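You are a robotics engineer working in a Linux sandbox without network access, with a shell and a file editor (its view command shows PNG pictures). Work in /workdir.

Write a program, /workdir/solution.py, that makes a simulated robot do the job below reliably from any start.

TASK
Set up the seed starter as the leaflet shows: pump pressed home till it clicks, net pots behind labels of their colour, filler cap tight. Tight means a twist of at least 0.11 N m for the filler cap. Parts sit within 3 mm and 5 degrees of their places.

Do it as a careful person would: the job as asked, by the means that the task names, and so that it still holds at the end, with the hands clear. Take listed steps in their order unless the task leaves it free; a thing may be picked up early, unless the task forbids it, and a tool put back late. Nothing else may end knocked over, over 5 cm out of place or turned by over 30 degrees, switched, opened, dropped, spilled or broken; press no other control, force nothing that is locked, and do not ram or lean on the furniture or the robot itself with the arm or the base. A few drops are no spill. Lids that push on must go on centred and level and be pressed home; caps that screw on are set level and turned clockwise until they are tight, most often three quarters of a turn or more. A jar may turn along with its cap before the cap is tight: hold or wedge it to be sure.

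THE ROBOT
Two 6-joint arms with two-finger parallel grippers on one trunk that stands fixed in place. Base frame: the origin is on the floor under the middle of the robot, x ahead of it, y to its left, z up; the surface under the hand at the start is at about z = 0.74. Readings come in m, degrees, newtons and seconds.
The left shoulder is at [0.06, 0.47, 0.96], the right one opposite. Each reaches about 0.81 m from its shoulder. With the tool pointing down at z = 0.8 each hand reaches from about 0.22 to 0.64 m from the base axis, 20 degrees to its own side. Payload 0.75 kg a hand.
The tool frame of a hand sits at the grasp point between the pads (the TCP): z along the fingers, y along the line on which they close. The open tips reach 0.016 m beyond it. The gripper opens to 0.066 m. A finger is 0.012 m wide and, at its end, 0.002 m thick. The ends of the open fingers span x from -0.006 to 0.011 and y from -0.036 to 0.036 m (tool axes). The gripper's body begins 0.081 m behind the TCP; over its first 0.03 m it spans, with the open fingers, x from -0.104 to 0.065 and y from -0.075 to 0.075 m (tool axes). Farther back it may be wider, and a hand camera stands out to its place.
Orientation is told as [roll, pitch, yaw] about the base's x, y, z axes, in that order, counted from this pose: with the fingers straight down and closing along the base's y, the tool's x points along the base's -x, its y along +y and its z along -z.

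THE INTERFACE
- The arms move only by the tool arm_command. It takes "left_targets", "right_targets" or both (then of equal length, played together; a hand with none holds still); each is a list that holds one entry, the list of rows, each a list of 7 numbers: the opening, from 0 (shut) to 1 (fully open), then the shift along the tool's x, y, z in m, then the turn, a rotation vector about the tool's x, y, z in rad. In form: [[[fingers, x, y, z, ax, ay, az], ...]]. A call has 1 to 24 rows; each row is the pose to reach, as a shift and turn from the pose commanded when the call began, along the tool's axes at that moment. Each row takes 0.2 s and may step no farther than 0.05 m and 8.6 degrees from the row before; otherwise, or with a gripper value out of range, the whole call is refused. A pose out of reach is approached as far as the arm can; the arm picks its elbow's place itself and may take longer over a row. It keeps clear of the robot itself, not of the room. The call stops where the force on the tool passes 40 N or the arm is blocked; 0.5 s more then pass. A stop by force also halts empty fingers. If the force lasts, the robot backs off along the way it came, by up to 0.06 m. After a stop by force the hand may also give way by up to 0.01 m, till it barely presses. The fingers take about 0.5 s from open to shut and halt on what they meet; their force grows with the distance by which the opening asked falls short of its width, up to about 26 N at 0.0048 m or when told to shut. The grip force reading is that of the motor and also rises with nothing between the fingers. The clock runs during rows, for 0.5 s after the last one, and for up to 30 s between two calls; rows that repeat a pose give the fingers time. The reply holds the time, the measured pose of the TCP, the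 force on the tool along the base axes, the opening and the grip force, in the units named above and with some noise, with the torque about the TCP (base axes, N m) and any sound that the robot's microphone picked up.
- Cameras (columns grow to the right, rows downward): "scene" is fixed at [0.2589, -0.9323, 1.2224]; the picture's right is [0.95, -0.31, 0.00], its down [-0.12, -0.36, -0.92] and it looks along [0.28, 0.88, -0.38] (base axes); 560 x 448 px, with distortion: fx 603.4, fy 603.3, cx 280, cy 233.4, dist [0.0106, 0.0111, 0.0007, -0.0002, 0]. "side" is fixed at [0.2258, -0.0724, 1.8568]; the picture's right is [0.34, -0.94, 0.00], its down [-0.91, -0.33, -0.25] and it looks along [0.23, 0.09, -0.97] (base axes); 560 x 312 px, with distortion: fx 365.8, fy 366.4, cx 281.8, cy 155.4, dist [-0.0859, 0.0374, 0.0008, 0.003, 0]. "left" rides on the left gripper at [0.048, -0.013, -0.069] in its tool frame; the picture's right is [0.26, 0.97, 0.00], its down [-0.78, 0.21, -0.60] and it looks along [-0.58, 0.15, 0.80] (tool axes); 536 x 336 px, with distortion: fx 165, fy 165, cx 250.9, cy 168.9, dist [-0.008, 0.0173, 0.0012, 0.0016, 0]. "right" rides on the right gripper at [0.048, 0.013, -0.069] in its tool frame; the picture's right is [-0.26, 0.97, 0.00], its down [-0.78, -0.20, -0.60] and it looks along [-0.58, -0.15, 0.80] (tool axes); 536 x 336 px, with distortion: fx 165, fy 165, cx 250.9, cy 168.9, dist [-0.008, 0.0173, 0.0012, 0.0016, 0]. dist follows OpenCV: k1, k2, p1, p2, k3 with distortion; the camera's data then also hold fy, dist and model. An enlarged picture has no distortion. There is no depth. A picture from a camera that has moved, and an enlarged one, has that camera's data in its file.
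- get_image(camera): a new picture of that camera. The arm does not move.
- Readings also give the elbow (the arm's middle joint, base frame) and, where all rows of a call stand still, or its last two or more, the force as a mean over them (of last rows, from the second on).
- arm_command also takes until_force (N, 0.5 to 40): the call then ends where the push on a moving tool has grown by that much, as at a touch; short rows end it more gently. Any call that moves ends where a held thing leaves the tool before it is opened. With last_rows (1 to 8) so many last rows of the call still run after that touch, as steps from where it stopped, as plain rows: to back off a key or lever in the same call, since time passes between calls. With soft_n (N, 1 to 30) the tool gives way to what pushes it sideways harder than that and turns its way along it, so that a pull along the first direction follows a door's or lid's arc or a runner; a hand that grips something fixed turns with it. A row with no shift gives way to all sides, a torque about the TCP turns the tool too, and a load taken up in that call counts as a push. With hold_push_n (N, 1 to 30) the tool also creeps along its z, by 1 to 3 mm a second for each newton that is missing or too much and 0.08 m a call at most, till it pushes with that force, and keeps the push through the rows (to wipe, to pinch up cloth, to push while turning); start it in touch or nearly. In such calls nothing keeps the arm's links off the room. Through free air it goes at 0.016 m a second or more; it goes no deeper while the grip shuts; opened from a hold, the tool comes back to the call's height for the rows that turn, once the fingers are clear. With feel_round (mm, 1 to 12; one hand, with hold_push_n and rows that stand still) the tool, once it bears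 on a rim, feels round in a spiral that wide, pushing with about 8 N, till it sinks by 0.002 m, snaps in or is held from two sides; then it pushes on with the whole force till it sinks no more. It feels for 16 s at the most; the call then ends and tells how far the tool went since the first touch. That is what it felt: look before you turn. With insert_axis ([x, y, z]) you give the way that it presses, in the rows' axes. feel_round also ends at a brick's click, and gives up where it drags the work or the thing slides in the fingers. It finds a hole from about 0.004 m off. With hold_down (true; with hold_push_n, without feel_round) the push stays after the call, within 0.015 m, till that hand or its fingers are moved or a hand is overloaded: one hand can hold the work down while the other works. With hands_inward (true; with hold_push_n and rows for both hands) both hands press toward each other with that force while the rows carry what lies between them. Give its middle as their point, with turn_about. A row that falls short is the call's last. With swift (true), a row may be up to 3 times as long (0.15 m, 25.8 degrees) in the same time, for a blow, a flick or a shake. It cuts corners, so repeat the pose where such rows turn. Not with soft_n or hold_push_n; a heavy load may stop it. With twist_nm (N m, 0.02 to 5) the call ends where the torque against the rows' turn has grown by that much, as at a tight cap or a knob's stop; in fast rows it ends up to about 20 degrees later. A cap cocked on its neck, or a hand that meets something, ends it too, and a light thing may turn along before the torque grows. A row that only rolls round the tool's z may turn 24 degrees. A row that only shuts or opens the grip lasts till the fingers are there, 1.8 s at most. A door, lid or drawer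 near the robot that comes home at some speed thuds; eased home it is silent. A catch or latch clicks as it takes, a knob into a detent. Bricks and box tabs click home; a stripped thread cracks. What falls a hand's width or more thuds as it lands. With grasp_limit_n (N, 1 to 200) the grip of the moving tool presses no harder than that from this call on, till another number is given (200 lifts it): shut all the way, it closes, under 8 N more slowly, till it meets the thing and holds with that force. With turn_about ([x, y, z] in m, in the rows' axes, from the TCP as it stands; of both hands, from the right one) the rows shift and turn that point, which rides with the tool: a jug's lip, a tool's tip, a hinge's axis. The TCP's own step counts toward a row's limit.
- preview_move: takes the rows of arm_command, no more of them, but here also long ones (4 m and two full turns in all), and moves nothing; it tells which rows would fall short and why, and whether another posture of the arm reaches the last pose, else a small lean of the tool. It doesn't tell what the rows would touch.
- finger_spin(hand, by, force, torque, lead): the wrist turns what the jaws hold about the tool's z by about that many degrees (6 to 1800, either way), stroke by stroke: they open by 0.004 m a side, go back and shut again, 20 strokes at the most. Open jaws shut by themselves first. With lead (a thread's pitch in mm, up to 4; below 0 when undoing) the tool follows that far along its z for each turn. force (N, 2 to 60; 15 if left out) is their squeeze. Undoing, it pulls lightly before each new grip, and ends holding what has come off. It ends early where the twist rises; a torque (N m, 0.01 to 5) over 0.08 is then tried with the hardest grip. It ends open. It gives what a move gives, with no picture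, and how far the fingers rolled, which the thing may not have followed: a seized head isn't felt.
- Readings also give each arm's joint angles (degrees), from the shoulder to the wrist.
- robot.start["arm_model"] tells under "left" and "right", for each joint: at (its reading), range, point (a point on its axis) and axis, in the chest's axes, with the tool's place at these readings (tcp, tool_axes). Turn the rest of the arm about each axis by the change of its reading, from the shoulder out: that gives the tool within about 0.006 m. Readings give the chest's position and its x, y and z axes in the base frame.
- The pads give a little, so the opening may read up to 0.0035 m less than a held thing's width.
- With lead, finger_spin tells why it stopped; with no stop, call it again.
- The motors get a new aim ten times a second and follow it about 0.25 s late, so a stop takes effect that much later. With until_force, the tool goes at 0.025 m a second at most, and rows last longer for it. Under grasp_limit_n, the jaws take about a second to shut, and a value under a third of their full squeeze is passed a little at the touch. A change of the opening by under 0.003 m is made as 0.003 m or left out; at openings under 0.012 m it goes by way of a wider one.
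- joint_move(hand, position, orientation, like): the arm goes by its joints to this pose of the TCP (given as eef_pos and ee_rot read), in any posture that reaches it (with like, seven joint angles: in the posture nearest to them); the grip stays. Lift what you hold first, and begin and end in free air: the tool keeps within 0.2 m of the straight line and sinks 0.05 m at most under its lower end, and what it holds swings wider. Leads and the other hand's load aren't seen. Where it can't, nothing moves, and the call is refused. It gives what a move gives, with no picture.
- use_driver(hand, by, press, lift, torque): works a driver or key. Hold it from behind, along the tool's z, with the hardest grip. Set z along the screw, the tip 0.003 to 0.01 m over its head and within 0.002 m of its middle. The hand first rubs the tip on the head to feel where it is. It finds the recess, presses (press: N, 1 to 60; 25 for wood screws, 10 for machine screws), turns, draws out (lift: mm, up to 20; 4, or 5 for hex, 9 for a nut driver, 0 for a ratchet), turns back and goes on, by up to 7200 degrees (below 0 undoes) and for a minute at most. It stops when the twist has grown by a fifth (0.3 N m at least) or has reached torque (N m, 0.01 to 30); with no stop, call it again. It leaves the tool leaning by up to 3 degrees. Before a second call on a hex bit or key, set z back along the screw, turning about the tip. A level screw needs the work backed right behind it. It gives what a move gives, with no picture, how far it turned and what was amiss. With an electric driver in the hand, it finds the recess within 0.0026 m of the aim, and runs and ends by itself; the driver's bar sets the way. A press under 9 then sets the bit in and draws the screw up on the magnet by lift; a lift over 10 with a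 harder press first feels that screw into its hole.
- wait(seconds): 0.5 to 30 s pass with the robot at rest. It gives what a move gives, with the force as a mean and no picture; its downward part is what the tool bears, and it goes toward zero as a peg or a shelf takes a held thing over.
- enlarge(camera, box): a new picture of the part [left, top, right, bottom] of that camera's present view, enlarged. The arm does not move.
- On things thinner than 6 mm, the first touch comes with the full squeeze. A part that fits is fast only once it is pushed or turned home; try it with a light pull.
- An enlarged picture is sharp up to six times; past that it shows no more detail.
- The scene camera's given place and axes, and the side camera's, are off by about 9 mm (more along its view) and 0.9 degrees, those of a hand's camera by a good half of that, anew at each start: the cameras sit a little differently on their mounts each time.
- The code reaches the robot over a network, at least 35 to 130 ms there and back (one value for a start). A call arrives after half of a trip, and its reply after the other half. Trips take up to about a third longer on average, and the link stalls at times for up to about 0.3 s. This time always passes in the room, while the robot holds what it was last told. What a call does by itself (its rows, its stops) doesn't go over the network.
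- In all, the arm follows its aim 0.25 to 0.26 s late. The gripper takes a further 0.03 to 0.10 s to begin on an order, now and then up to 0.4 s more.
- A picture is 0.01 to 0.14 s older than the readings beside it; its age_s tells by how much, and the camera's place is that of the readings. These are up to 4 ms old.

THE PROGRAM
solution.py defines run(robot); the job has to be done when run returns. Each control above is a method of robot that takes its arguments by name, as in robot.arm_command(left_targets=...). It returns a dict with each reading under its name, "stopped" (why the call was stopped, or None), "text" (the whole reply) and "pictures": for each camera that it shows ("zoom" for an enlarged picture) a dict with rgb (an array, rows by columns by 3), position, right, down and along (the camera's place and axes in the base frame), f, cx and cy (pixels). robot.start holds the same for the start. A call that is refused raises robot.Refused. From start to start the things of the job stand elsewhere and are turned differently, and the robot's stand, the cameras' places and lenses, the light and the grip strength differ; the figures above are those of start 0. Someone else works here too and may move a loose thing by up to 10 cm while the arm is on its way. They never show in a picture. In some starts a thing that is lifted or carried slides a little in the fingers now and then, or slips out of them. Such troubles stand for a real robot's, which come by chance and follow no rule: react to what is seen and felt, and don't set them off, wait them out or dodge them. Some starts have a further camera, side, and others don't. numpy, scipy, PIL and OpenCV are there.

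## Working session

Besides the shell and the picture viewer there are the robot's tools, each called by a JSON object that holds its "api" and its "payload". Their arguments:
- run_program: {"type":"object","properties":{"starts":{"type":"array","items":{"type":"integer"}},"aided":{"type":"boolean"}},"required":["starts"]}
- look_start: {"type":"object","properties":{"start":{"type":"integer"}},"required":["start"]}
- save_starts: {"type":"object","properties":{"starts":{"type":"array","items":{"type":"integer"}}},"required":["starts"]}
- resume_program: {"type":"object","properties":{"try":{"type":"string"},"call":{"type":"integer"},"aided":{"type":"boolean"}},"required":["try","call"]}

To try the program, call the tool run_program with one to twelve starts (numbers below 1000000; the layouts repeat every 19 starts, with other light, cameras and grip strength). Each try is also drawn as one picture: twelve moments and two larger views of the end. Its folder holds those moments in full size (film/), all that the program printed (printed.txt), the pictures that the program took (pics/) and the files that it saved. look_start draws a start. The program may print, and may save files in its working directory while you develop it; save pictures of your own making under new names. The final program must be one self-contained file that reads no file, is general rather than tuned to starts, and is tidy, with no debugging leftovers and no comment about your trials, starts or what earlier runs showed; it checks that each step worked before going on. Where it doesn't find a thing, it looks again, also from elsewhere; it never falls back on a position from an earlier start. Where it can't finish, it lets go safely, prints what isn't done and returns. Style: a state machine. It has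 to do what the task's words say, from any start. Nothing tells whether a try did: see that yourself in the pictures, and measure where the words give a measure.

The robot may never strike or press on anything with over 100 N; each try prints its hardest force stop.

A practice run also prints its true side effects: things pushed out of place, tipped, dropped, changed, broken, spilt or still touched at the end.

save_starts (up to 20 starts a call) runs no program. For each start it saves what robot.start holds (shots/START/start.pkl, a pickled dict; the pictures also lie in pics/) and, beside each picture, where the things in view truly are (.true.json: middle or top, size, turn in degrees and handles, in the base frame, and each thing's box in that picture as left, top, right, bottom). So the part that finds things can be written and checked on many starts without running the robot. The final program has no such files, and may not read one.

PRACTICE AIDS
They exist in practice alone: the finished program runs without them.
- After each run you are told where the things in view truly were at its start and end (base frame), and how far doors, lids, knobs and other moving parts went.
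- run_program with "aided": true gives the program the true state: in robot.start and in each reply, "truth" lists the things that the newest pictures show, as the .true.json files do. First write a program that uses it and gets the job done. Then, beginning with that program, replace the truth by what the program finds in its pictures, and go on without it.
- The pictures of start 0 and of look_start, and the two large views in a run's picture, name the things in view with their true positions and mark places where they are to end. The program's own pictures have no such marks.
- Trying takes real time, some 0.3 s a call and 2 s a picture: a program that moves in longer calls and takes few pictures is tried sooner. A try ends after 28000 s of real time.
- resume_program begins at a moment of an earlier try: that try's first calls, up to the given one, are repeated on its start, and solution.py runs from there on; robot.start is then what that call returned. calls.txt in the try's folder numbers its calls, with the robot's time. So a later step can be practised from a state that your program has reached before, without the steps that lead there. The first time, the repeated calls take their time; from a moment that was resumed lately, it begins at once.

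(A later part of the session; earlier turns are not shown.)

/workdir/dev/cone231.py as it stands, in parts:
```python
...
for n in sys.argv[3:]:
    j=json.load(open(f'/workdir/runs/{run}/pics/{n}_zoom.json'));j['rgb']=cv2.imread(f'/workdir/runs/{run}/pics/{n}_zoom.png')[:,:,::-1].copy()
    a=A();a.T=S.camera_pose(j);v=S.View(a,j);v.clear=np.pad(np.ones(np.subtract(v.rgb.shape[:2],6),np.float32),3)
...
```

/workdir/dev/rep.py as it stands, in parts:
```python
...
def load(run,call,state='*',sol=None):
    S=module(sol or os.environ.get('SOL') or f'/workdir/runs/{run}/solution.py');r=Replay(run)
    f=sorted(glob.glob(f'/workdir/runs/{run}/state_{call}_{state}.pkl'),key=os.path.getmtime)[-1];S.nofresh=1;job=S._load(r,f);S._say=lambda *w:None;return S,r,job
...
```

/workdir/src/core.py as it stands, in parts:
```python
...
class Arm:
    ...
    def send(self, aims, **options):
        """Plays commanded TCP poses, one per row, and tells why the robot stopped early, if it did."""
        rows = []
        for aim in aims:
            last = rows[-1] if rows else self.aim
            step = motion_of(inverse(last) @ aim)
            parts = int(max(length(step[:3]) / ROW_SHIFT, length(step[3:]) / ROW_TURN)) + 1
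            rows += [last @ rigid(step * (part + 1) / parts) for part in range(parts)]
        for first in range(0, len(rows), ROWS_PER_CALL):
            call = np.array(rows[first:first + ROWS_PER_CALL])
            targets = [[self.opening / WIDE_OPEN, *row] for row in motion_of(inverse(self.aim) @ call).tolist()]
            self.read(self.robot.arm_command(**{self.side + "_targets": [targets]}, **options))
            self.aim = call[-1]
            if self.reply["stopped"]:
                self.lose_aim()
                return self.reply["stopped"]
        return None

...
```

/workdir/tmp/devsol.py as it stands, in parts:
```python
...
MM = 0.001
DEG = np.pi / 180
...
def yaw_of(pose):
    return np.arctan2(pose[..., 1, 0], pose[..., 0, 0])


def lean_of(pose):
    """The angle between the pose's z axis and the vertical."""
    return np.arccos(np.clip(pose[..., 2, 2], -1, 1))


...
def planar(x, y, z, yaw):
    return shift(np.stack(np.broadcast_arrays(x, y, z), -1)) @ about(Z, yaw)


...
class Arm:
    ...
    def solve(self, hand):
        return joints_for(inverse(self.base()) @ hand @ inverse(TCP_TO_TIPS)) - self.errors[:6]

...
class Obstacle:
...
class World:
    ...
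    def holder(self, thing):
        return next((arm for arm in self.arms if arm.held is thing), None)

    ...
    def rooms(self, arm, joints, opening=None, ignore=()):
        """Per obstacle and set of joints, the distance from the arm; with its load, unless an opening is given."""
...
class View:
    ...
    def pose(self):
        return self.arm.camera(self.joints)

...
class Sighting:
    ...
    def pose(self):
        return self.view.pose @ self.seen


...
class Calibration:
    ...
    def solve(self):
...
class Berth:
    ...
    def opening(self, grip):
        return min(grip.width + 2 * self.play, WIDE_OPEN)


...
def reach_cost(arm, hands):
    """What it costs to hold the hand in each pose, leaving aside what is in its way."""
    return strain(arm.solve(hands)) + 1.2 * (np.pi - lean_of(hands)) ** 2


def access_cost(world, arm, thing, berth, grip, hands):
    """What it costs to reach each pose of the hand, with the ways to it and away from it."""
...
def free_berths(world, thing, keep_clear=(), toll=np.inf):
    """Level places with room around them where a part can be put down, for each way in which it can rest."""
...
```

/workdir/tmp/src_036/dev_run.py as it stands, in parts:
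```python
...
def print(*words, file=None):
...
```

{"api": "run_program", "payload": {"starts": [244,245,250,253,255,258,260,262], "aided": false}}

```text
start 244: the program ran to its end; ended at 2021 s after 1325 calls; force stops 0; side effects: none; picture: runs/036_start244/film.png
truly, at the start (base frame, m): seed starter tank middle [0.602, 0.067, 0.791], turned 85.0 degrees; grow deck middle [0.394, 0.036, 0.756], turned 7.0 degrees; green net pot middle [0.51, 0.315, 0.77], turned -90.0 degrees; peat cone middle [0.672, 0.271, 0.772], turned -152.0 degrees; sprouting dome middle [0.461, -0.095, 0.767], turned 73.0 degrees; purple net pot middle [0.51, 0.39, 0.77], turned -90.0 degrees; peat cone middle [0.571, 0.49, 0.752], turned 11.0 degrees; sprouting dome middle [0.376, -0.269, 0.763], turned -128.0 degrees; orange net pot middle [0.51, 0.24, 0.77], turned -90.0 degrees; peat cone middle [0.451, 0.463, 0.764], turned -43.0 degrees; sprouting dome middle [0.301, -0.074, 0.759], turned 18.0 degrees; lamp post middle [0.525, -0.12, 0.819], turned -90.0 degrees; lamp hood middle [0.647, -0.303, 0.759], turned 144.0 degrees; water pump middle [0.435, 0.235, 0.771], turned -90.0 degrees; filler cap middle [0.435, 0.325, 0.756], turned -90.0 degrees; green potting mat middle [0.545, 0.06, 0.751], turned -90.0 degrees
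truly, at the end (base frame, m): seed starter tank middle [0.313, 0.003, 0.783], turned 92.0 degrees; grow deck middle [0.336, 0.003, 0.804], turned -88.0 degrees; green net pot middle [0.338, -0.061, 0.803], turned 169.0 degrees; peat cone middle [0.338, -0.061, 0.808], turned 109.0 degrees; sprouting dome middle [0.334, 0.066, 0.832], turned -162.0 degrees; purple net pot middle [0.335, 0.003, 0.803], turned 169.0 degrees; peat cone middle [0.334, 0.068, 0.808], turned 171.0 degrees; sprouting dome middle [0.335, 0.002, 0.832], turned 157.0 degrees; orange net pot middle [0.333, 0.067, 0.803], turned 136.0 degrees; peat cone middle [0.335, 0.004, 0.808], turned -158.0 degrees; sprouting dome middle [0.339, -0.061, 0.832], turned -159.0 degrees; lamp post middle [0.272, 0.002, 0.873], turned -88.0 degrees; lamp hood middle [0.316, 0.004, 0.929], turned 92.0 degrees; water pump middle [0.334, 0.036, 0.771], turned -74.0 degrees; filler cap middle [0.279, -0.086, 0.81], turned 55.0 degrees
pick: no free way for the right arm
pick: no free way for the right arm
pick: no free way for the right arm
pick: no free way for the right arm
pick: no free way for the right arm
The seed starter is set up.

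start 245: the program ran to its end; ended at 1552 s after 1047 calls; force stops 0; side effects: none; picture: runs/036_start245/film.png
truly, at the start (base frame, m): seed starter tank middle [0.622, -0.047, 0.791], turned 79.0 degrees; grow deck middle [0.379, -0.077, 0.755], turned -4.0 degrees; green net pot middle [0.51, 0.215, 0.77], turned -90.0 degrees; peat cone middle [0.642, 0.121, 0.772], turned -9.0 degrees; sprouting dome middle [0.437, -0.307, 0.767], turned -172.0 degrees; purple net pot middle [0.51, 0.29, 0.77], turned -90.0 degrees; peat cone middle [0.532, 0.387, 0.752], turned -3.0 degrees; sprouting dome middle [0.291, -0.22, 0.759], turned -41.0 degrees; orange net pot middle [0.51, 0.14, 0.77], turned -90.0 degrees; peat cone middle [0.613, 0.256, 0.772], turned -89.0 degrees; sprouting dome middle [0.311, -0.382, 0.759], turned -17.0 degrees; lamp post middle [0.525, -0.22, 0.819], turned -90.0 degrees; lamp hood middle [0.646, -0.412, 0.759], turned -151.0 degrees; water pump middle [0.425, 0.139, 0.763], turned -57.0 degrees; filler cap middle [0.435, 0.225, 0.756], turned -90.0 degrees; green potting mat middle [0.545, -0.04, 0.751], turned -90.0 degrees
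truly, at the end (base frame, m): seed starter tank middle [0.308, 0.003, 0.783], turned 89.0 degrees; grow deck middle [0.33, 0.002, 0.804], turned 89.0 degrees; green net pot middle [0.329, -0.062, 0.803], turned -70.0 degrees; peat cone middle [0.328, -0.063, 0.808], turned -87.0 degrees; sprouting dome middle [0.329, 0.002, 0.832], turned 173.0 degrees; purple net pot middle [0.329, 0.002, 0.803], turned 133.0 degrees; peat cone middle [0.331, 0.066, 0.808], turned 97.0 degrees; sprouting dome middle [0.329, -0.063, 0.832], turned -141.0 degrees; orange net pot middle [0.33, 0.065, 0.803], turned 102.0 degrees; peat cone middle [0.329, 0.002, 0.808], turned -125.0 degrees; sprouting dome middle [0.33, 0.064, 0.832], turned -113.0 degrees; lamp post middle [0.266, 0.003, 0.873], turned -91.0 degrees; lamp hood middle [0.31, 0.002, 0.929], turned 89.0 degrees; water pump middle [0.33, 0.035, 0.771], turned -168.0 degrees; filler cap middle [0.269, -0.084, 0.81], turned -179.0 degrees
carry: the left arm was stopped on its way: stopped in row 7 (left hand): the held thing left the tool; the commanded pose is now the measured one
The seed starter is set up.

start 250: the program ran to its end; ended at 1430 s after 935 calls; force stops 0; side effects: none; picture: runs/036_start250/film.png
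truly, at the start (base frame, m): seed starter tank middle [0.609, -0.052, 0.791], turned -84.0 degrees; grow deck middle [0.35, 0.007, 0.754], turned -151.0 degrees; green net pot middle [0.51, 0.215, 0.77], turned -90.0 degrees; peat cone middle [0.647, 0.139, 0.772], turned -17.0 degrees; sprouting dome middle [0.294, -0.137, 0.759], turned 100.0 degrees; purple net pot middle [0.51, 0.29, 0.77], turned -90.0 degrees; peat cone middle [0.44, 0.378, 0.752], turned 0.0 degrees; sprouting dome middle [0.438, -0.176, 0.767], turned -137.0 degrees; orange net pot middle [0.51, 0.14, 0.77], turned -90.0 degrees; peat cone middle [0.65, 0.217, 0.772], turned -35.0 degrees; sprouting dome middle [0.412, -0.393, 0.767], turned -96.0 degrees; lamp post middle [0.525, -0.22, 0.819], turned -90.0 degrees; lamp hood middle [0.631, -0.406, 0.759], turned -100.0 degrees; water pump middle [0.418, 0.141, 0.763], turned -5.0 degrees; filler cap middle [0.435, 0.225, 0.756], turned -90.0 degrees; green potting mat middle [0.545, -0.04, 0.751], turned -90.0 degrees
truly, at the end (base frame, m): seed starter tank middle [0.304, -0.017, 0.783], turned -90.0 degrees; grow deck middle [0.281, -0.018, 0.804], turned 90.0 degrees; green net pot middle [0.281, 0.046, 0.803], turned -14.0 degrees; peat cone middle [0.282, -0.016, 0.808], turned -108.0 degrees; sprouting dome middle [0.281, 0.046, 0.832], turned -33.0 degrees; purple net pot middle [0.281, -0.018, 0.803], turned 134.0 degrees; peat cone middle [0.282, 0.046, 0.808], turned 110.0 degrees; sprouting dome middle [0.281, -0.018, 0.832], turned 114.0 degrees; orange net pot middle [0.282, -0.082, 0.803], turned -118.0 degrees; peat cone middle [0.282, -0.082, 0.808], turned -64.0 degrees; sprouting dome middle [0.283, -0.083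, 0.832], turned -6.0 degrees; lamp post middle [0.345, -0.017, 0.873], turned -90.0 degrees; lamp hood middle [0.301, -0.018, 0.929], turned -90.0 degrees; water pump middle [0.282, -0.049, 0.771], turned -80.0 degrees; filler cap middle [0.341, 0.071, 0.81], turned 128.0 degrees
carry: the right arm was stopped on its way: stopped in row 5 (right hand): the held thing left the tool; the commanded pose is now the measured one
The seed starter is set up.

start 253: the program ran to its end; ended at 1209 s after 829 calls; force stops 0; side effects: none; picture: runs/036_start253/film.png
truly, at the start (base frame, m): seed starter tank middle [0.577, 0.06, 0.791], turned -90.0 degrees; grow deck middle [0.44, 0.06, 0.756], turned -90.0 degrees; green net pot middle [0.51, 0.315, 0.77], turned -90.0 degrees; peat cone middle [0.688, 0.247, 0.772], turned -161.0 degrees; sprouting dome middle [0.332, 0.008, 0.759], turned 4.0 degrees; purple net pot middle [0.51, 0.39, 0.77], turned -90.0 degrees; peat cone middle [0.619, 0.301, 0.772], turned 80.0 degrees; sprouting dome middle [0.44, -0.2, 0.767], turned -90.0 degrees; orange net pot middle [0.51, 0.24, 0.77], turned -90.0 degrees; peat cone middle [0.65, 0.428, 0.772], turned 87.0 degrees; sprouting dome middle [0.24, -0.045, 0.759], turned 87.0 degrees; lamp post middle [0.525, -0.12, 0.819], turned -90.0 degrees; lamp hood middle [0.418, -0.357, 0.757], turned -144.0 degrees; water pump middle [0.443, 0.262, 0.763], turned 131.0 degrees; filler cap middle [0.435, 0.325, 0.756], turned -90.0 degrees; green potting mat middle [0.545, 0.06, 0.751], turned -90.0 degrees
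truly, at the end (base frame, m): seed starter tank middle [0.304, 0.005, 0.783], turned -90.0 degrees; grow deck middle [0.282, 0.004, 0.804], turned 90.0 degrees; green net pot middle [0.283, 0.069, 0.803], turned -49.0 degrees; peat cone middle [0.282, 0.006, 0.808], turned 48.0 degrees; sprouting dome middle [0.282, -0.058, 0.832], turned -68.0 degrees; purple net pot middle [0.283, 0.005, 0.803], turned -169.0 degrees; peat cone middle [0.282, 0.069, 0.808], turned -47.0 degrees; sprouting dome middle [0.283, 0.005, 0.832], turned -105.0 degrees; orange net pot middle [0.282, -0.059, 0.803], turned 168.0 degrees; peat cone middle [0.282, -0.06, 0.808], turned 40.0 degrees; sprouting dome middle [0.283, 0.068, 0.832], turned 4.0 degrees; lamp post middle [0.345, 0.004, 0.873], turned -90.0 degrees; lamp hood middle [0.301, 0.005, 0.929], turned -90.0 degrees; water pump middle [0.281, -0.027, 0.771], turned 127.0 degrees; filler cap middle [0.342, 0.092, 0.81], turned 163.0 degrees
The seed starter is set up.

start 255: the program ran to its end; ended at 1699 s after 1117 calls; force stops 0; side effects: none; picture: runs/036_start255/film.png
truly, at the start (base frame, m): seed starter tank middle [0.583, -0.059, 0.791], turned 91.0 degrees; grow deck middle [0.378, 0.004, 0.755], turned -49.0 degrees; green net pot middle [0.498, 0.229, 0.77], turned 122.0 degrees; peat cone middle [0.635, 0.166, 0.772], turned -164.0 degrees; sprouting dome middle [0.459, -0.415, 0.767], turned -58.0 degrees; purple net pot middle [0.51, 0.29, 0.77], turned -90.0 degrees; peat cone middle [0.612, 0.285, 0.772], turned 101.0 degrees; sprouting dome middle [0.34, -0.142, 0.759], turned -180.0 degrees; orange net pot middle [0.522, 0.134, 0.77], turned 144.0 degrees; peat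 cone middle [0.564, 0.273, 0.772], turned -23.0 degrees; sprouting dome middle [0.332, -0.387, 0.759], turned -6.0 degrees; lamp post middle [0.525, -0.22, 0.819], turned -90.0 degrees; lamp hood middle [0.647, -0.389, 0.759], turned -50.0 degrees; water pump middle [0.435, 0.135, 0.771], turned -90.0 degrees; filler cap middle [0.435, 0.225, 0.756], turned -90.0 degrees; green potting mat middle [0.545, -0.04, 0.751], turned -90.0 degrees
truly, at the end (base frame, m): seed starter tank middle [0.308, 0.007, 0.783], turned 91.0 degrees; grow deck middle [0.33, 0.007, 0.804], turned -89.0 degrees; green net pot middle [0.33, -0.057, 0.803], turned -165.0 degrees; peat cone middle [0.329, -0.056, 0.808], turned 139.0 degrees; sprouting dome middle [0.329, 0.071, 0.832], turned -74.0 degrees; purple net pot middle [0.33, 0.006, 0.803], turned 162.0 degrees; peat cone middle [0.328, 0.072, 0.808], turned -10.0 degrees; sprouting dome middle [0.331, -0.056, 0.832], turned -103.0 degrees; orange net pot middle [0.329, 0.071, 0.803], turned 68.0 degrees; peat cone middle [0.329, 0.007, 0.808], turned -156.0 degrees; sprouting dome middle [0.33, 0.006, 0.832], turned -99.0 degrees; lamp post middle [0.266, 0.006, 0.873], turned -89.0 degrees; lamp hood middle [0.31, 0.006, 0.929], turned 91.0 degrees; water pump middle [0.329, 0.039, 0.771], turned -101.0 degrees; filler cap middle [0.271, -0.082, 0.81], turned 175.0 degrees
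check: the pump does not sit well
check: the pump does not sit well
fit: the deck does not go in
fit: the tank is not where it was
The seed starter is set up.

start 258: the program ran to its end; ended at 2159 s after 1427 calls; force stops 0; side effects: starter hood is still touched; picture: runs/036_start258/film.png
truly, at the start (base frame, m): seed starter tank middle [0.577, -0.04, 0.791], turned -90.0 degrees; grow deck middle [0.34, -0.078, 0.753], turned 119.0 degrees; green net pot middle [0.51, 0.215, 0.77], turned -90.0 degrees; peat cone middle [0.655, 0.152, 0.772], turned 134.0 degrees; sprouting dome middle [0.464, -0.276, 0.767], turned -172.0 degrees; purple net pot middle [0.51, 0.29, 0.77], turned -90.0 degrees; peat cone middle [0.689, 0.215, 0.772], turned -97.0 degrees; sprouting dome middle [0.343, -0.234, 0.759], turned 167.0 degrees; orange net pot middle [0.51, 0.14, 0.77], turned -90.0 degrees; peat cone middle [0.644, 0.319, 0.772], turned -149.0 degrees; sprouting dome middle [0.386, -0.361, 0.765], turned 87.0 degrees; lamp post middle [0.525, -0.22, 0.819], turned -90.0 degrees; lamp hood middle [0.629, -0.312, 0.759], turned -90.0 degrees; water pump middle [0.435, 0.135, 0.771], turned -90.0 degrees; filler cap middle [0.435, 0.225, 0.756], turned -90.0 degrees; green potting mat middle [0.545, -0.04, 0.751], turned -90.0 degrees
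truly, at the end (base frame, m): seed starter tank middle [0.309, -0.004, 0.783], turned -90.0 degrees; grow deck middle [0.288, -0.005, 0.804], turned 90.0 degrees; green net pot middle [0.288, 0.058, 0.803], turned -139.0 degrees; peat cone middle [0.287, 0.059, 0.808], turned 27.0 degrees; sprouting dome middle [0.287, -0.004, 0.832], turned -79.0 degrees; purple net pot middle [0.287, -0.005, 0.803], turned 121.0 degrees; peat cone middle [0.287, -0.003, 0.808], turned 175.0 degrees; sprouting dome middle [0.288, 0.058, 0.832], turned 79.0 degrees; orange net pot middle [0.288, -0.07, 0.803], turned -114.0 degrees; peat cone middle [0.288, -0.069, 0.808], turned 134.0 degrees; sprouting dome middle [0.287, -0.07, 0.832], turned 11.0 degrees; lamp post middle [0.353, -0.004, 0.873], turned -90.0 degrees; lamp hood middle [0.316, -0.475, 1.103], turned -88.0 degrees; water pump middle [0.287, -0.036, 0.771], turned -101.0 degrees; filler cap middle [0.347, 0.084, 0.81], turned 100.0 degrees
plan: no way to move the lamp hood
plan: no way to move the lamp hood
plan: no way to move the lamp hood
plan: no way to move the lamp hood
plan: no way to move the lamp hood
plan: no way to move the lamp hood
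plan: no way to move the lamp hood
plan: no way to move the lamp hood
plan: no way to move the lamp hood
plan: no way to move the lamp hood
Not fitted: lamp hood
clear_hands: no place to put the lamp hood
clear_hands: no place to put the lamp hood
clear_hands: no place to put the lamp hood

start 260: the program ran to its end; ended at 1096 s after 728 calls; force stops 0; side effects: none; picture: runs/036_start260/film.png
truly, at the start (base frame, m): seed starter tank middle [0.629, -0.063, 0.791], turned -93.0 degrees; grow deck middle [0.413, -0.022, 0.756], turned 171.0 degrees; green net pot middle [0.51, 0.215, 0.77], turned -90.0 degrees; peat cone middle [0.512, 0.057, 0.772], turned -126.0 degrees; sprouting dome middle [0.341, -0.248, 0.759], turned -97.0 degrees; purple net pot middle [0.51, 0.29, 0.77], turned -90.0 degrees; peat cone middle [0.677, 0.285, 0.772], turned -119.0 degrees; sprouting dome middle [0.468, -0.289, 0.767], turned 157.0 degrees; orange net pot middle [0.51, 0.14, 0.77], turned -90.0 degrees; peat cone middle [0.604, 0.318, 0.772], turned 68.0 degrees; sprouting dome middle [0.261, -0.306, 0.759], turned -126.0 degrees; lamp post middle [0.525, -0.22, 0.819], turned -90.0 degrees; lamp hood middle [0.621, -0.336, 0.759], turned -88.0 degrees; water pump middle [0.422, 0.137, 0.763], turned 79.0 degrees; filler cap middle [0.435, 0.225, 0.756], turned -90.0 degrees; green potting mat middle [0.545, -0.04, 0.751], turned -90.0 degrees
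truly, at the end (base frame, m): seed starter tank middle [0.298, -0.002, 0.783], turned -89.0 degrees; grow deck middle [0.314, -0.42, 0.748], turned 60.0 degrees; green net pot middle [0.51, 0.215, 0.77], turned -90.0 degrees; peat cone middle [0.435, 0.319, 0.772], turned 152.0 degrees; sprouting dome middle [0.341, -0.248, 0.759], turned -97.0 degrees; purple net pot middle [0.51, 0.29, 0.77], turned -90.0 degrees; peat cone middle [0.677, 0.285, 0.772], turned -119.0 degrees; sprouting dome middle [0.468, -0.289, 0.767], turned 157.0 degrees; orange net pot middle [0.51, 0.14, 0.77], turned -90.0 degrees; peat cone middle [0.604, 0.318, 0.772], turned 68.0 degrees; sprouting dome middle [0.261, -0.306, 0.759], turned -126.0 degrees; lamp post middle [0.525, -0.22, 0.819], turned -90.0 degrees; lamp hood middle [0.62, -0.336, 0.759], turned -88.0 degrees; water pump middle [0.277, -0.034, 0.771], turned 101.0 degrees; filler cap middle [0.435, 0.225, 0.756], turned -90.0 degrees
secure: the pump did not click
secure: the pump did not click
secure: the pump did not click
secure: the pump did not click
secure: the pump did not click
secure: the pump did not click
secure: the pump did not click
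secure: the pump did not click
secure: the pump did not click
secure: the pump did not click
Not fitted: pump, deck, green net pot, purple net pot, orange net pot, peat cone, peat cone, peat cone, dome, dome, dome, filler cap, lamp post, lamp hood

start 262: the program ran to its end; ended at 1588 s after 1051 calls; force stops 0; side effects: none; picture: runs/036_start262/film.png
truly, at the start (base frame, m): seed starter tank middle [0.577, 0.06, 0.791], turned -90.0 degrees; grow deck middle [0.396, 0.137, 0.756], turned 168.0 degrees; green net pot middle [0.491, 0.296, 0.77], turned 84.0 degrees; peat cone middle [0.563, 0.24, 0.772], turned -67.0 degrees; sprouting dome middle [0.307, 0.042, 0.759], turned -22.0 degrees; purple net pot middle [0.51, 0.39, 0.77], turned -90.0 degrees; peat cone middle [0.672, 0.34, 0.772], turned -97.0 degrees; sprouting dome middle [0.306, -0.076, 0.759], turned 34.0 degrees; orange net pot middle [0.51, 0.24, 0.77], turned -90.0 degrees; peat cone middle [0.683, 0.284, 0.772], turned -85.0 degrees; sprouting dome middle [0.385, -0.32, 0.764], turned 7.0 degrees; lamp post middle [0.525, -0.12, 0.819], turned -90.0 degrees; lamp hood middle [0.549, -0.321, 0.761], turned -3.0 degrees; water pump middle [0.435, 0.235, 0.771], turned -90.0 degrees; filler cap middle [0.435, 0.325, 0.756], turned -90.0 degrees; green potting mat middle [0.545, 0.06, 0.751], turned -90.0 degrees
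truly, at the end (base frame, m): seed starter tank middle [0.307, 0.004, 0.783], turned -90.0 degrees; grow deck middle [0.286, 0.004, 0.804], turned 90.0 degrees; green net pot middle [0.287, 0.068, 0.803], turned -20.0 degrees; peat cone middle [0.285, 0.068, 0.808], turned -37.0 degrees; sprouting dome middle [0.284, 0.004, 0.832], turned 100.0 degrees; purple net pot middle [0.285, 0.004, 0.803], turned 165.0 degrees; peat cone middle [0.285, -0.059, 0.808], turned -111.0 degrees; sprouting dome middle [0.287, 0.067, 0.832], turned 159.0 degrees; orange net pot middle [0.285, -0.06, 0.803], turned 175.0 degrees; peat cone middle [0.285, 0.005, 0.808], turned 146.0 degrees; sprouting dome middle [0.285, -0.06, 0.832], turned -83.0 degrees; lamp post middle [0.349, 0.003, 0.873], turned -90.0 degrees; lamp hood middle [0.305, 0.004, 0.929], turned -90.0 degrees; water pump middle [0.285, -0.028, 0.771], turned 77.0 degrees; filler cap middle [0.346, 0.092, 0.81], turned 131.0 degrees
pick: the peat cone is not where it was
fit: the tank is not where it was
The seed starter is set up.
```

```bash
cd /workdir
ls runs/036_start260/pics | grep png | wc -l; awk '{print $1,$2,$4}' runs/036_start260/calls.txt | sed -n '130,300p' | tr '\n' ';' | sed 's/arm_command/a/g;s/enlarge/E/g;s/wait/w/g' | cut -c1-2600; echo; ls runs/036_start260/pics | grep png | sed 's/_zoom.png//' | tr '\n' ' '
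```

```text
150
130 212.7 w;131 212.8 E;132 214.6 a;133 220.0 a;134 221.0 a;135 222.1 w;136 222.2 E;137 223.6 a;138 225.3 a;139 226.1 a;140 227.1 a;141 228.6 a;142 230.0 a;143 234.9 a;144 236.0 w;145 236.1 E;146 237.6 a;147 239.7 a;148 240.5 a;149 242.5 a;150 243.7 w;151 243.8 E;152 245.8 a;153 251.0 a;154 252.1 w;155 252.2 E;156 253.6 a;157 255.2 a;158 256.1 a;159 256.9 a;160 258.3 a;161 259.8 a;162 265.8 a;163 270.7 a;164 273.4 a;165 274.5 w;166 274.6 E;167 276.1 a;168 277.0 a;169 279.0 a;170 280.1 a;171 284.9 a;172 289.3 a;173 290.8 a;174 292.2 a;175 293.0 a;176 294.1 a;177 295.5 a;178 296.9 a;179 300.6 a;180 301.8 w;181 301.9 E;182 307.0 a;183 309.4 a;184 310.5 w;185 310.7 E;186 314.3 a;187 315.4 w;188 315.6 E;189 320.0 a;190 323.9 a;191 325.0 w;192 325.1 E;193 330.2 a;194 333.0 a;195 334.1 w;196 334.3 E;197 338.6 a;198 339.7 w;199 339.8 E;200 343.3 a;201 344.5 w;202 344.6 E;203 346.1 a;204 346.9 a;205 349.1 a;206 350.1 a;207 351.3 w;208 351.4 E;209 353.4 a;210 358.3 a;211 360.9 a;212 362.1 w;213 362.2 E;214 362.5 E;215 365.1 a;216 365.9 a;217 366.8 a;218 368.6 a;219 369.8 a;220 371.1 a;221 372.3 a;222 373.6 a;223 374.8 a;224 376.0 a;225 377.3 a;226 378.5 a;227 379.5 a;228 380.6 a;229 381.6 a;230 382.7 a;231 383.7 a;232 384.7 a;233 386.2 a;234 387.6 a;235 393.7 a;236 395.1 a;237 400.0 a;238 402.0 a;239 403.1 w;240 403.3 E;241 404.7 a;242 405.5 a;243 407.3 a;244 408.2 a;245 409.2 a;246 410.3 w;247 410.5 E;248 411.7 a;249 412.8 a;250 413.8 a;251 414.8 a;252 415.9 a;253 416.9 a;254 417.9 a;255 419.0 a;256 420.0 a;257 421.1 a;258 422.3 a;259 423.1 a;260 424.2 a;261 425.6 a;262 427.0 a;263 433.3 a;264 434.7 a;265 435.9 w;266 436.0 E;267 437.3 a;268 439.5 a;269 440.4 a;270 441.4 a;271 442.5 w;272 442.6 E;273 443.9 a;274 444.9 a;275 446.0 a;276 447.0 a;277 448.0 a;278 449.1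 a;279 450.1 a;280 451.2 a;281 452.2 a;282 453.2 a;283 454.3 a;284 455.1 a;285 456.1 a;286 457.6 a;287 459.1 a;288 463.8 a;289 465.8 a;290 466.9 w;291 467.1 E;292 468.9 a;293 470.0 w;294 470.2 E;295 472.0 a;296 473.2 w;297 473.3 E;298 474.8 a;299 475.9 w;300 476.0 E;

000_left.png 000_right.png 000_scene.png 000_side.png 005 010 013 017 020 024 027 031 034 038 043 046 050 053 057 060 064 067 071 074 079 083 086 090 096 101 106 109 113 117 125 131 138 150 157 163 173 179 184 196 213 217 221 225 230 233 236 243 248 249 277 284 304 311 331 334 337 340 343 346 349 352 357 360 363 366 369 372 375 378 382 385 389 392 397 401 404 408 413 416 419 426 446 455 475 482 502 505 508 511 514 517 521 524 528 531 534 537 540 543 546 549 553 556 560 563 567 571 575 579 583 586 589 596 615 621 642 650 671 674 677 680 683 686 689 692 696 699 702 705 708 711 715 718 721 724 728 731 735 739 742 747 751 754 757 765 
```

View /workdir/runs/036_start260/film.png

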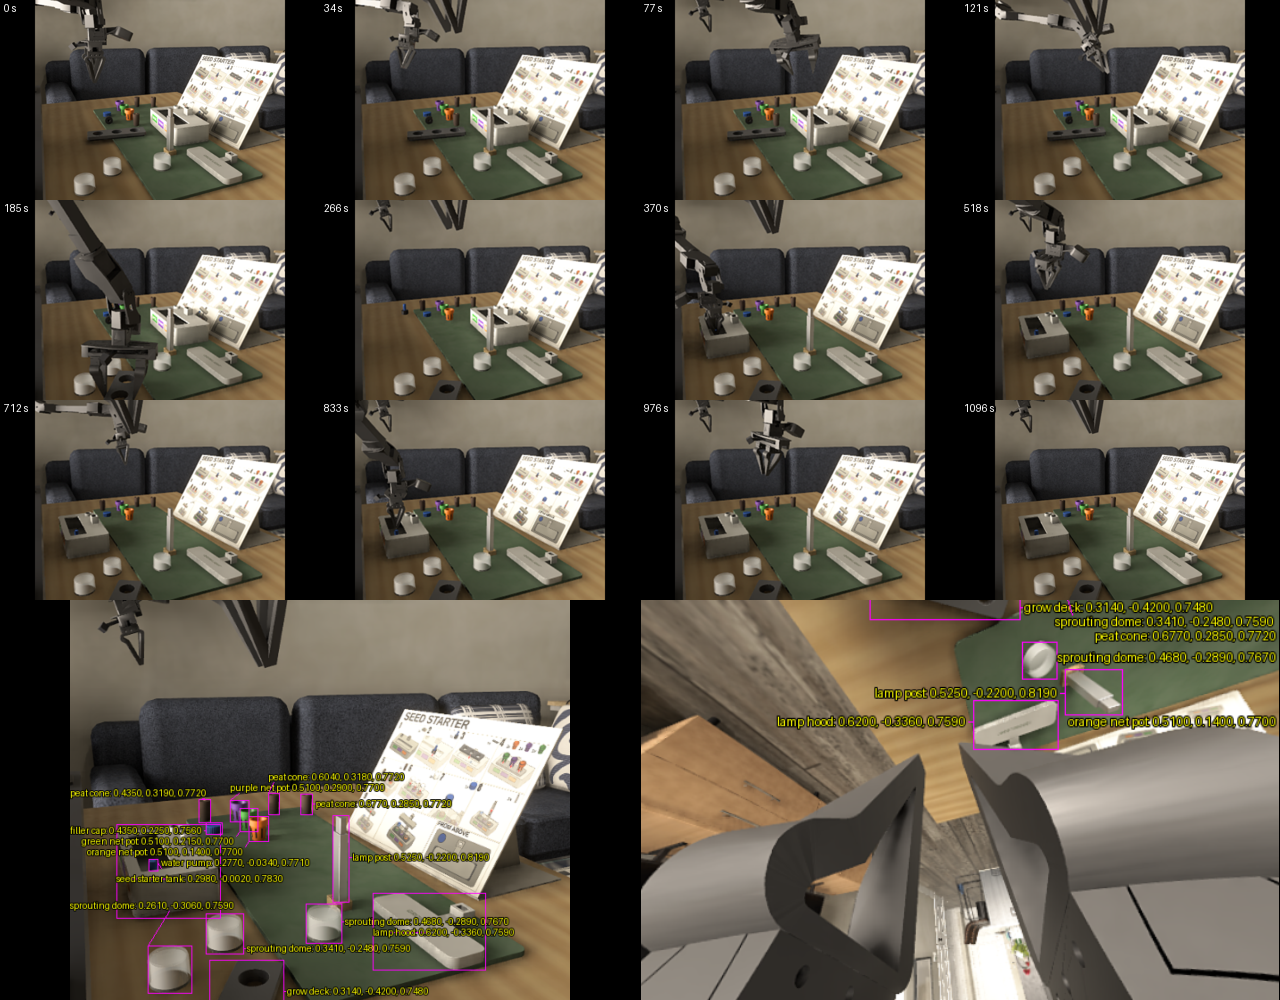

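```bash
cd /workdir; python3 - <<'E'
import glob,json,numpy as np
f=sorted(glob.glob('runs/036_start258/pics/*_zoom.json'),key=lambda p:int(p.split('/')[-1].split('_')[0]))
print(len(f))
for p in f:
    n=int(p.split('/')[-1].split('_')[0]);j=json.load(open(p))
    if 690<n<860: print(n,np.round(j['position'],2).tolist(),j['f'],end=' | ')
E
awk '{print $1,$2,$4}' runs/036_start258/calls.txt | sed -n '700,830p' | tr '\n' ';' | sed 's/arm_command/a/g;s/enlarge/E/g;s/wait/w/g'
```

```text
343
696 [0.2, -0.11, 1.06] 344.4 | 700 [0.45, -0.13, 1.03] 348.9 | 704 [0.22, 0.1, 1.05] 344.4 | 708 [0.43, 0.12, 1.02] 346.7 | 713 [0.51, -0.3, 0.94] 242.3 | 721 [0.51, -0.29, 0.89] 217.9 | 725 [0.34, -0.07, 0.99] 217.8 | 726 [0.34, -0.07, 0.99] 575.9 | 727 [0.34, -0.07, 0.99] 267.4 | 751 [0.34, -0.08, 1.0] 250.1 | 755 [0.58, -0.3, 0.88] 218.2 | 763 [0.59, -0.3, 0.83] 218.1 | 769 [0.23, 0.37, 1.11] 370.0 | 772 [0.36, 0.37, 1.06] 320.3 | 775 [0.5, 0.37, 1.06] 318.5 | 778 [0.56, 0.37, 1.05] 320.3 | 781 [0.48, 0.18, 1.06] 369.5 | 784 [0.44, 0.15, 1.05] 318.5 | 787 [0.36, 0.11, 1.06] 320.3 | 790 [0.23, 0.11, 1.06] 320.3 | 794 [0.22, -0.36, 1.12] 371.9 | 797 [0.35, -0.36, 1.07] 320.3 | 801 [0.48, -0.36, 1.08] 322.1 | 804 [0.55, -0.36, 1.06] 320.3 | 807 [0.47, -0.18, 1.07] 370.0 | 810 [0.42, -0.14, 1.06] 320.3 | 813 [0.35, -0.1, 1.08] 322.1 | 816 [0.22, -0.1, 1.08] 320.3 | 820 [0.29, 0.04, 1.08] 351.0 | 823 [0.29, 0.04, 1.08] 382.2 | 827 [0.31, 0.02, 1.02] 306.0 | 830 [0.27, 0.1, 1.06] 379.9 | 833 [0.32, 0.2, 1.0] 380.2 | 837 [0.22, -0.03, 1.08] 348.9 | 840 [0.34, 0.01, 1.09] 351.0 | 843 [0.22, 0.1, 1.05] 344.4 | 847 [0.44, 0.12, 1.02] 346.7 | 850 [0.23, 0.37, 1.11] 370.0 | 853 [0.28, 0.37, 1.1] 367.6 | 856 [0.41, 0.37, 1.1] 370.0 | 859 [0.56, 0.37, 1.05] 320.3 | 700 1047.9 a;701 1048.7 a;702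 1049.7 a;703 1051.7 a;704 1052.7 a;705 1053.7 a;706 1054.9 w;707 1055.0 E;708 1057.2 a;709 1060.3 a;710 1065.2 a;711 1067.3 a;712 1068.4 w;713 1068.6 E;714 1070.6 a;715 1071.8 w;716 1071.9 E;717 1073.8 a;718 1075.0 w;719 1075.1 E;720 1076.6 a;721 1077.7 w;722 1077.9 E;723 1080.0 a;724 1081.1 w;725 1081.2 E;726 1082.7 a;727 1083.8 w;728 1084.0 E;729 1085.5 a;730 1086.6 w;731 1086.8 E;732 1088.4 a;733 1089.6 w;734 1089.7 E;735 1093.4 a;736 1095.5 a;737 1096.8 w;738 1096.9 E;739 1099.0 a;740 1100.1 w;741 1100.3 E;742 1102.4 a;743 1103.5 w;744 1103.7 E;745 1105.2 a;746 1106.3 w;747 1106.4 E;748 1108.9 a;749 1110.1 w;750 1110.2 E;751 1111.7 a;752 1112.8 w;753 1113.0 E;754 1114.7 a;755 1115.8 w;756 1116.0 E;757 1117.8 a;758 1119.0 w;759 1119.1 E;760 1125.6 a;761 1129.5 a;762 1130.6 w;763 1130.8 E;764 1133.2 a;765 1134.3 w;766 1134.5 E;767 1140.6 a;768 1143.4 a;769 1144.6 w;770 1144.7 E;771 1149.8 a;772 1151.0 w;773 1151.2 E;774 1153.5 a;775 1154.6 w;776 1154.7 E;777 1160.4 a;778 1161.5 w;779 1161.7 E;780 1163.5 a;781 1164.7 w;782 1164.9 E;783 1169.2 a;784 1170.3 w;785 1170.5 E;786 1175.3 a;787 1176.7 a;788 1177.8 w;789 1177.9 E;790 1187.7 a;791 1188.8 w;792 1188.9 E;793 1190.4 a;794 1191.6 w;795 1191.8 E;796 1193.4 a;797 1194.6 w;798 1194.7 E;799 1196.8 a;800 1198.0 w;801 1198.1 E;802 1200.2 a;803 1201.3 w;804 1201.5 E;805 1202.9 a;806 1204.1 w;807 1204.2 E;808 1206.1 a;809 1207.3 w;810 1207.4 E;811 1208.9 a;812 1210.0 w;813 1210.2 E;814 1213.9 a;815 1215.9 a;816 1217.1 w;817 1217.2 E;818 1218.7 a;819 1219.9 w;820 1220.0 E;821 1221.9 a;822 1223.0 w;823 1223.2 E;824 1225.3 a;825 1226.4 w;826 1226.6 E;827 1229.0 a;828 1230.2 w;829 1230.3 E;830 1231.8 a;
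```

View /workdir/runs/036_start258/film.png

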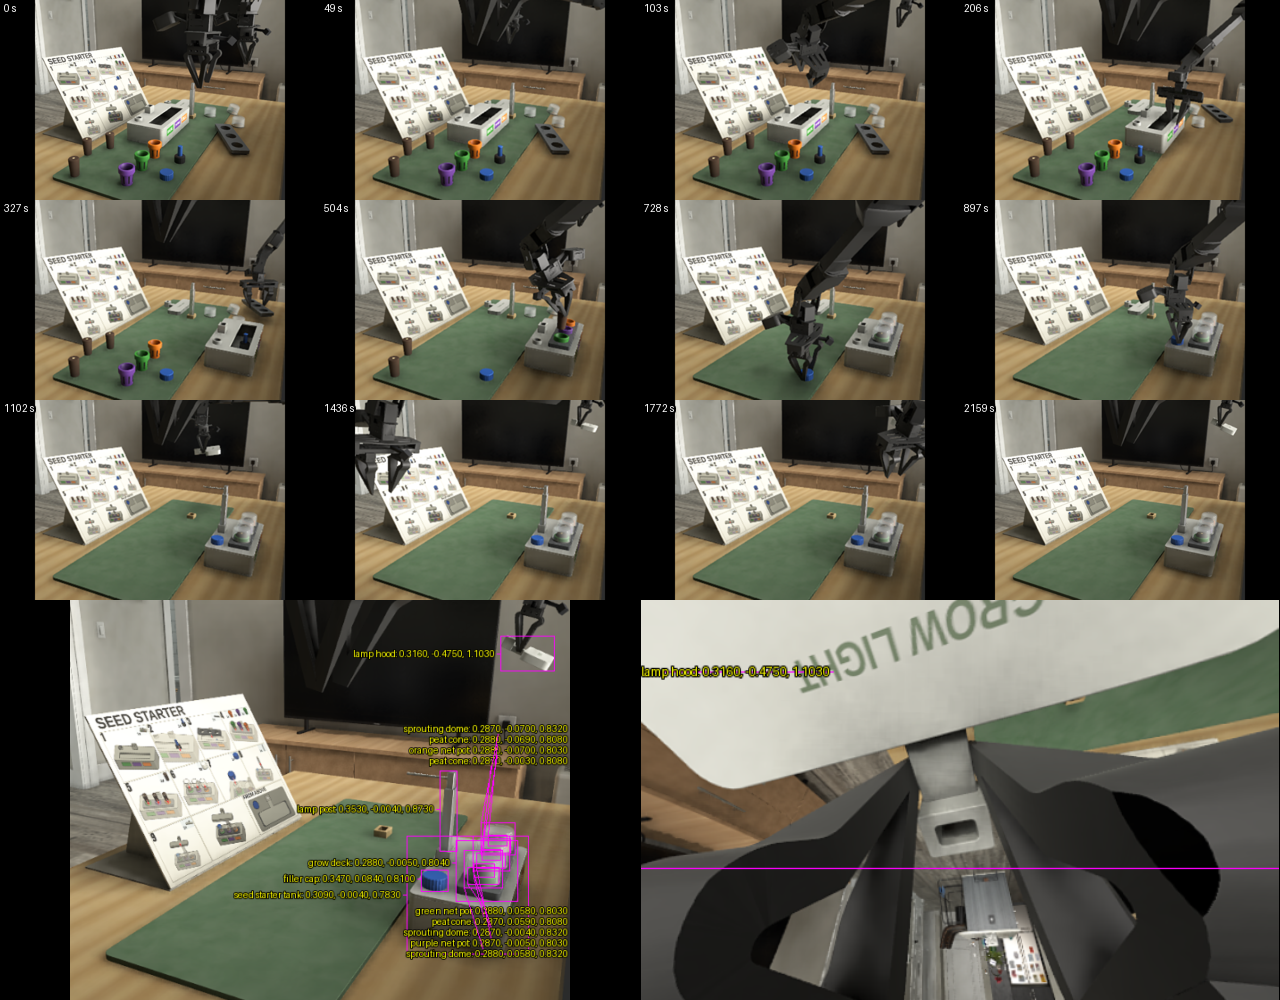

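```bash
cd /workdir; sed -n 1,20p src/m3_kinds.py; sed -n 41,100p src/m3_kinds.py; cat > dev/berths.py <<'E'
import rep,sys,glob,os,numpy as np,time
run,c=sys.argv[1],int(sys.argv[2])
S,r,job=rep.load(run,c,'plan',sol='/workdir/tmp/devsol.py');w=job.world;MM,DEG=S.MM,S.DEG
w.holders=[S.Obstacle(S.POST_HOLDER,S.planar(.525,-.22,.748,-np.pi/2))]
arm=w.holder(job.part);g=arm.grasp
print('grasp',(g.pose[:3,3]/MM).round(1),S.lean_of(g.pose)/DEG,g.pose[:3,2])
B=S.free_berths(w,job.part);print(len(B))
for b in B:
    if S.lean_of(b.pose)>.1: continue
    hands=(b.pose@g.pose)[None];rc=S.reach_cost(arm,hands)[0];ac=S.access_cost(w,arm,job.part,b,g,hands)[0]
    j=arm.solve(hands);rooms=w.rooms(arm,j,b.opening(g),(job.part,*w.arms))[:,0]
    if b.pose[1,3]<.1: print((b.pose[:3,3]*1000).round(),round(S.yaw_of(b.pose)/DEG),'cost %.1f reach %.1f access %.1f'%(b.cost,rc,ac),'room %.1f'%(rooms.min()/MM),rooms.argmin(),(j[0]/DEG).round())
E
cd dev; ./L berths.py 028_start182 725; python3 mont.py 3 500 ../runs/036_start258/pics/{755,763,769}_zoom.png
```

```text
# ------------------------------------------------------------------- the parts of the kit

@dataclass(eq=False)
class Grip:
    """A way to hold a part: the hand's pose in the part's frame."""
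    pose: np.ndarray
    width: float
    cost: float = 0.0
    fits: bool = True


def grips_across(axis, width, point, leans, beyond=2.0, cost=0.0, fits=True):
    """Grips that close along an axis of the part, leaning about it, with the camera on either side."""
    closing = {X: about(Z, np.pi / 2), Y: np.eye(4), Z: about(X, np.pi / 2)}[axis]
    return [Grip(shift(np.array(point) * MM) @ closing @ about(Y, np.pi + lean * DEG) @ shift(UP * beyond * MM)
                 @ about(Z, side), width * MM, cost, fits) for lean in leans for side in (0, np.pi)]


@dataclass(eq=False)
class Kind:
    def __post_init__(self):
        self.points = block_points(self.solids, 11 * MM)
        self.rests, self.props = ([self.grounded(turn) for turn in turns] for turns in (self.rests, self.props))
        self.grips = [grip for grip in self.grips if self.suits(grip)]
        self.lookalikes = self.lookalikes or [shift(self.mesh.centre) @ lying(180) @ shift(-self.mesh.centre)]

    def grounded(self, turn):
        """The pose in which the part, so turned, touches the ground with its middle over the origin."""
        return shift(-np.r_[apply(turn, self.mesh.centre)[:2], apply(turn, self.mesh.vertices)[:, Z].min()]) @ turn

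    def suits(self, grip):
        """Whether the hand meets the part only with its fingertips."""
        points = apply(grip.pose, np.vstack([finger_points(grip.width), BODY_POINTS]))
        distance = np.min([block_distance(solid, points) for solid in self.solids], 0)
        return distance.min() > -1.6 * MM and distance[-len(BODY_POINTS):].min() > BODY_SWELL + 5 * MM

    @property
    def twins(self):
        """The turns about z that leave the part as it is; symmetry 0 stands for a round part."""
        return about(Z, full_turn(self.symmetry or 24))

    def yaws(self, rest):
        """Yaws, finely enough spaced for a search, in which the part looks different as it rests."""
        steps = 2 * int(self.mesh.radius / 0.007 + 7)
        if abs(rest[2, 2]) < 0.9:
            return full_turn(steps)
        return full_turn(steps)[:steps // self.symmetry if self.symmetry else 1]


STANDING, INVERTED = np.eye(4), about(X, np.pi)
HOLE_PITCH, OPENING_Y = 64.0, -22.0
PUMP_SEAT, DECK_SEAT, NECK, SOCKET = (32.0, OPENING_Y), (0.0, OPENING_Y, 56.0), (-88.0, 38.0), (0.0, 44.0)
POT_COLOURS = ("green", "purple", "orange")
SIDEWAYS = (0, 10, 20, 30, 45, 60, 75, 90, 105, 120, 135, 150, 165, 180)
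LEANS = (0, 10, -10, 20, -20, 32, -32, 45, -45)
ALL_ROUND = range(0, 360, 15)


def lying(degrees=90):
    return about(Y, degrees * DEG)


def rolled(*degrees):
    return list(about(X, np.array(degrees) * DEG))


def tank_kind():
    body = closed(loft([(122.3, 61.3, 7.6, 0), (125, 64, 10.3, 2.7), (125, 64, 10.3, 61.8), (124.8, 63.8, 10, 62)]))
    body[-1:] = loft([(95.1, 24.1, 0.3, 62), (95.1, 24.1, 0.3, 58.2)], 0, OPENING_Y) + loft(
        [(120, 59, 5, 58.2), (120, 59, 5, 3), (0, 0, 0, 3)])
    socket = loft([(15.05, 11.2, 1, 62), (15.05, 11.2, 1, 86), (11.35, 7.35, 0.3, 86), (11.35, 7.35, 0.3, 62),
                   (0, 0, 0, 62)], *SOCKET, 12)
    neck = lathe([(12.8, 62), (12.8, 71.8), (9, 71.8), (9, 62), (0, 62)], *NECK)
    seat = lathe([(16.4, 7.19), (15.9, 7.2), (0, 7.2)], *PUMP_SEAT)
    solids = [block(125, 64, 10, 0, 6), block(125, 9, 5, 0, 62, 0, -55), block(125, 31, 10, 0, 62, 0, 33),
              block(15, 64, 10, 0, 62, 110), block(15, 64, 10, 0, 62, -110),
              block(15, 11.2, 1, 62, 86, *SOCKET), rod(12.8, 62, 72, *NECK)]
    leans = (*LEANS, 58, -58)
    grips = grips_across(X, 30, (*SOCKET, 72), leans) + grips_across(Y, 22.4, (*SOCKET, 72), leans)
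    for x in (0, -55, 55):
grasp [ -0.1 -24.4   4.9] 170.49414609467274 [-0.01  0.17 -0.99]
108
[ 500. -299.  747.] 0 cost 0.2 reach 0.1 access 2.8 room 3.0 2 [ 14.  37.  94.  14.  47. -83.]
[520.  41. 747.] 0 cost 0.2 reach inf access inf room 2.8 2 [ 44.  78.  12.   8.  84. -45.]
[ 459. -284.  747.] 30 cost 0.4 reach 0.1 access 2.8 room 3.0 2 [  17.   36.   96.   13.   51. -109.]
[479.  36. 747.] 30 cost 0.3 reach inf access inf room 2.8 2 [ 45.  78.  12.  11.  88. -74.]
[ 264. -259.  739.] 60 cost 0.2 reach 0.6 access 3.0 room 3.0 0 [  35.   21.  130.   16.   34. -126.]
[444.  21. 747.] 60 cost 0.2 reach inf access inf room -3.3 18 [  47.   78.   12.   11.   93. -102.]
[ 279. -280.  739.] 90 cost 0.2 reach 0.9 access 3.2 room 3.0 0 [  34.   23.  125.    9.   40. -151.]
[439.   0. 747.] 90 cost 0.2 reach inf access inf room -14.1 18 [  47.   78.   12.    8.   97. -131.]
[ 264. -301.  739.] 120 cost 0.2 reach inf access inf room 3.0 0 [  38.   22.  128.    3.   40. -172.]
[444. -21. 747.] 120 cost 0.2 reach inf access inf room 2.8 2 [  48.   78.   12.    4.   99. -161.]
[ 479. -396.  747.] 150 cost 0.2 reach 0.3 access 3.0 room 3.0 2 [ 15.  38.  92.  -7.  56. 141.]
[479. -36. 747.] 150 cost 0.3 reach inf access inf room 2.7 2 [ 47.  78.  12.  -1.  99. 168.]
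[ 500. -381.  747.] 180 cost 0.2 reach 0.1 access 2.8 room 3.0 2 [ 18.  38.  92. -10.  53. 117.]
[520. -41. 747.] 180 cost 0.2 reach inf access inf room 2.6 2 [ 46.  78.  12.  -5.  97. 137.]
[ 561. -396.  747.] -150 cost 0.2 reach 0.1 access 2.8 room 3.0 2 [ 14.  42.  85. -10.  51.  83.]
[541. -36. 747.] -150 cost 0.4 reach inf access inf room 2.7 2 [ 47.  78.  12.  -8.  92. 108.]
[ 356. -301.  739.] -120 cost 0.2 reach 1.0 access 3.3 room 3.0 0 [ 38.  21. 129. -18.  27.  87.]
[556. -21. 747.] -120 cost 0.2 reach inf access inf room 2.7 2 [47. 78. 12. -8. 88. 78.]
[ 361. -280.  739.] -90 cost 0.2 reach 1.6 access 3.9 room 3.0 0 [ 37.  21. 130. -14.  21.  52.]
[521.  -0. 747.] -90 cost 0.2 reach inf access inf room 2.9 2 [49. 78. 12. -6. 84. 51.]
[ 356. -259.  739.] -60 cost 0.2 reach 2.0 access 4.4 room 3.0 0 [ 36.  20. 131.  -1.  19.   9.]
[556.  21. 747.] -60 cost 0.2 reach inf access inf room 2.8 2 [46. 78. 12. -1. 81. 17.]
[ 361. -384.  739.] -30 cost 0.2 reach 1.9 access 4.3 room 3.0 0 [  7.  17. 138.  23.  21. -72.]
[541.  36. 747.] -30 cost 0.4 reach inf access inf room 2.8 2 [ 45.  78.  12.   4.  81. -14.]
```

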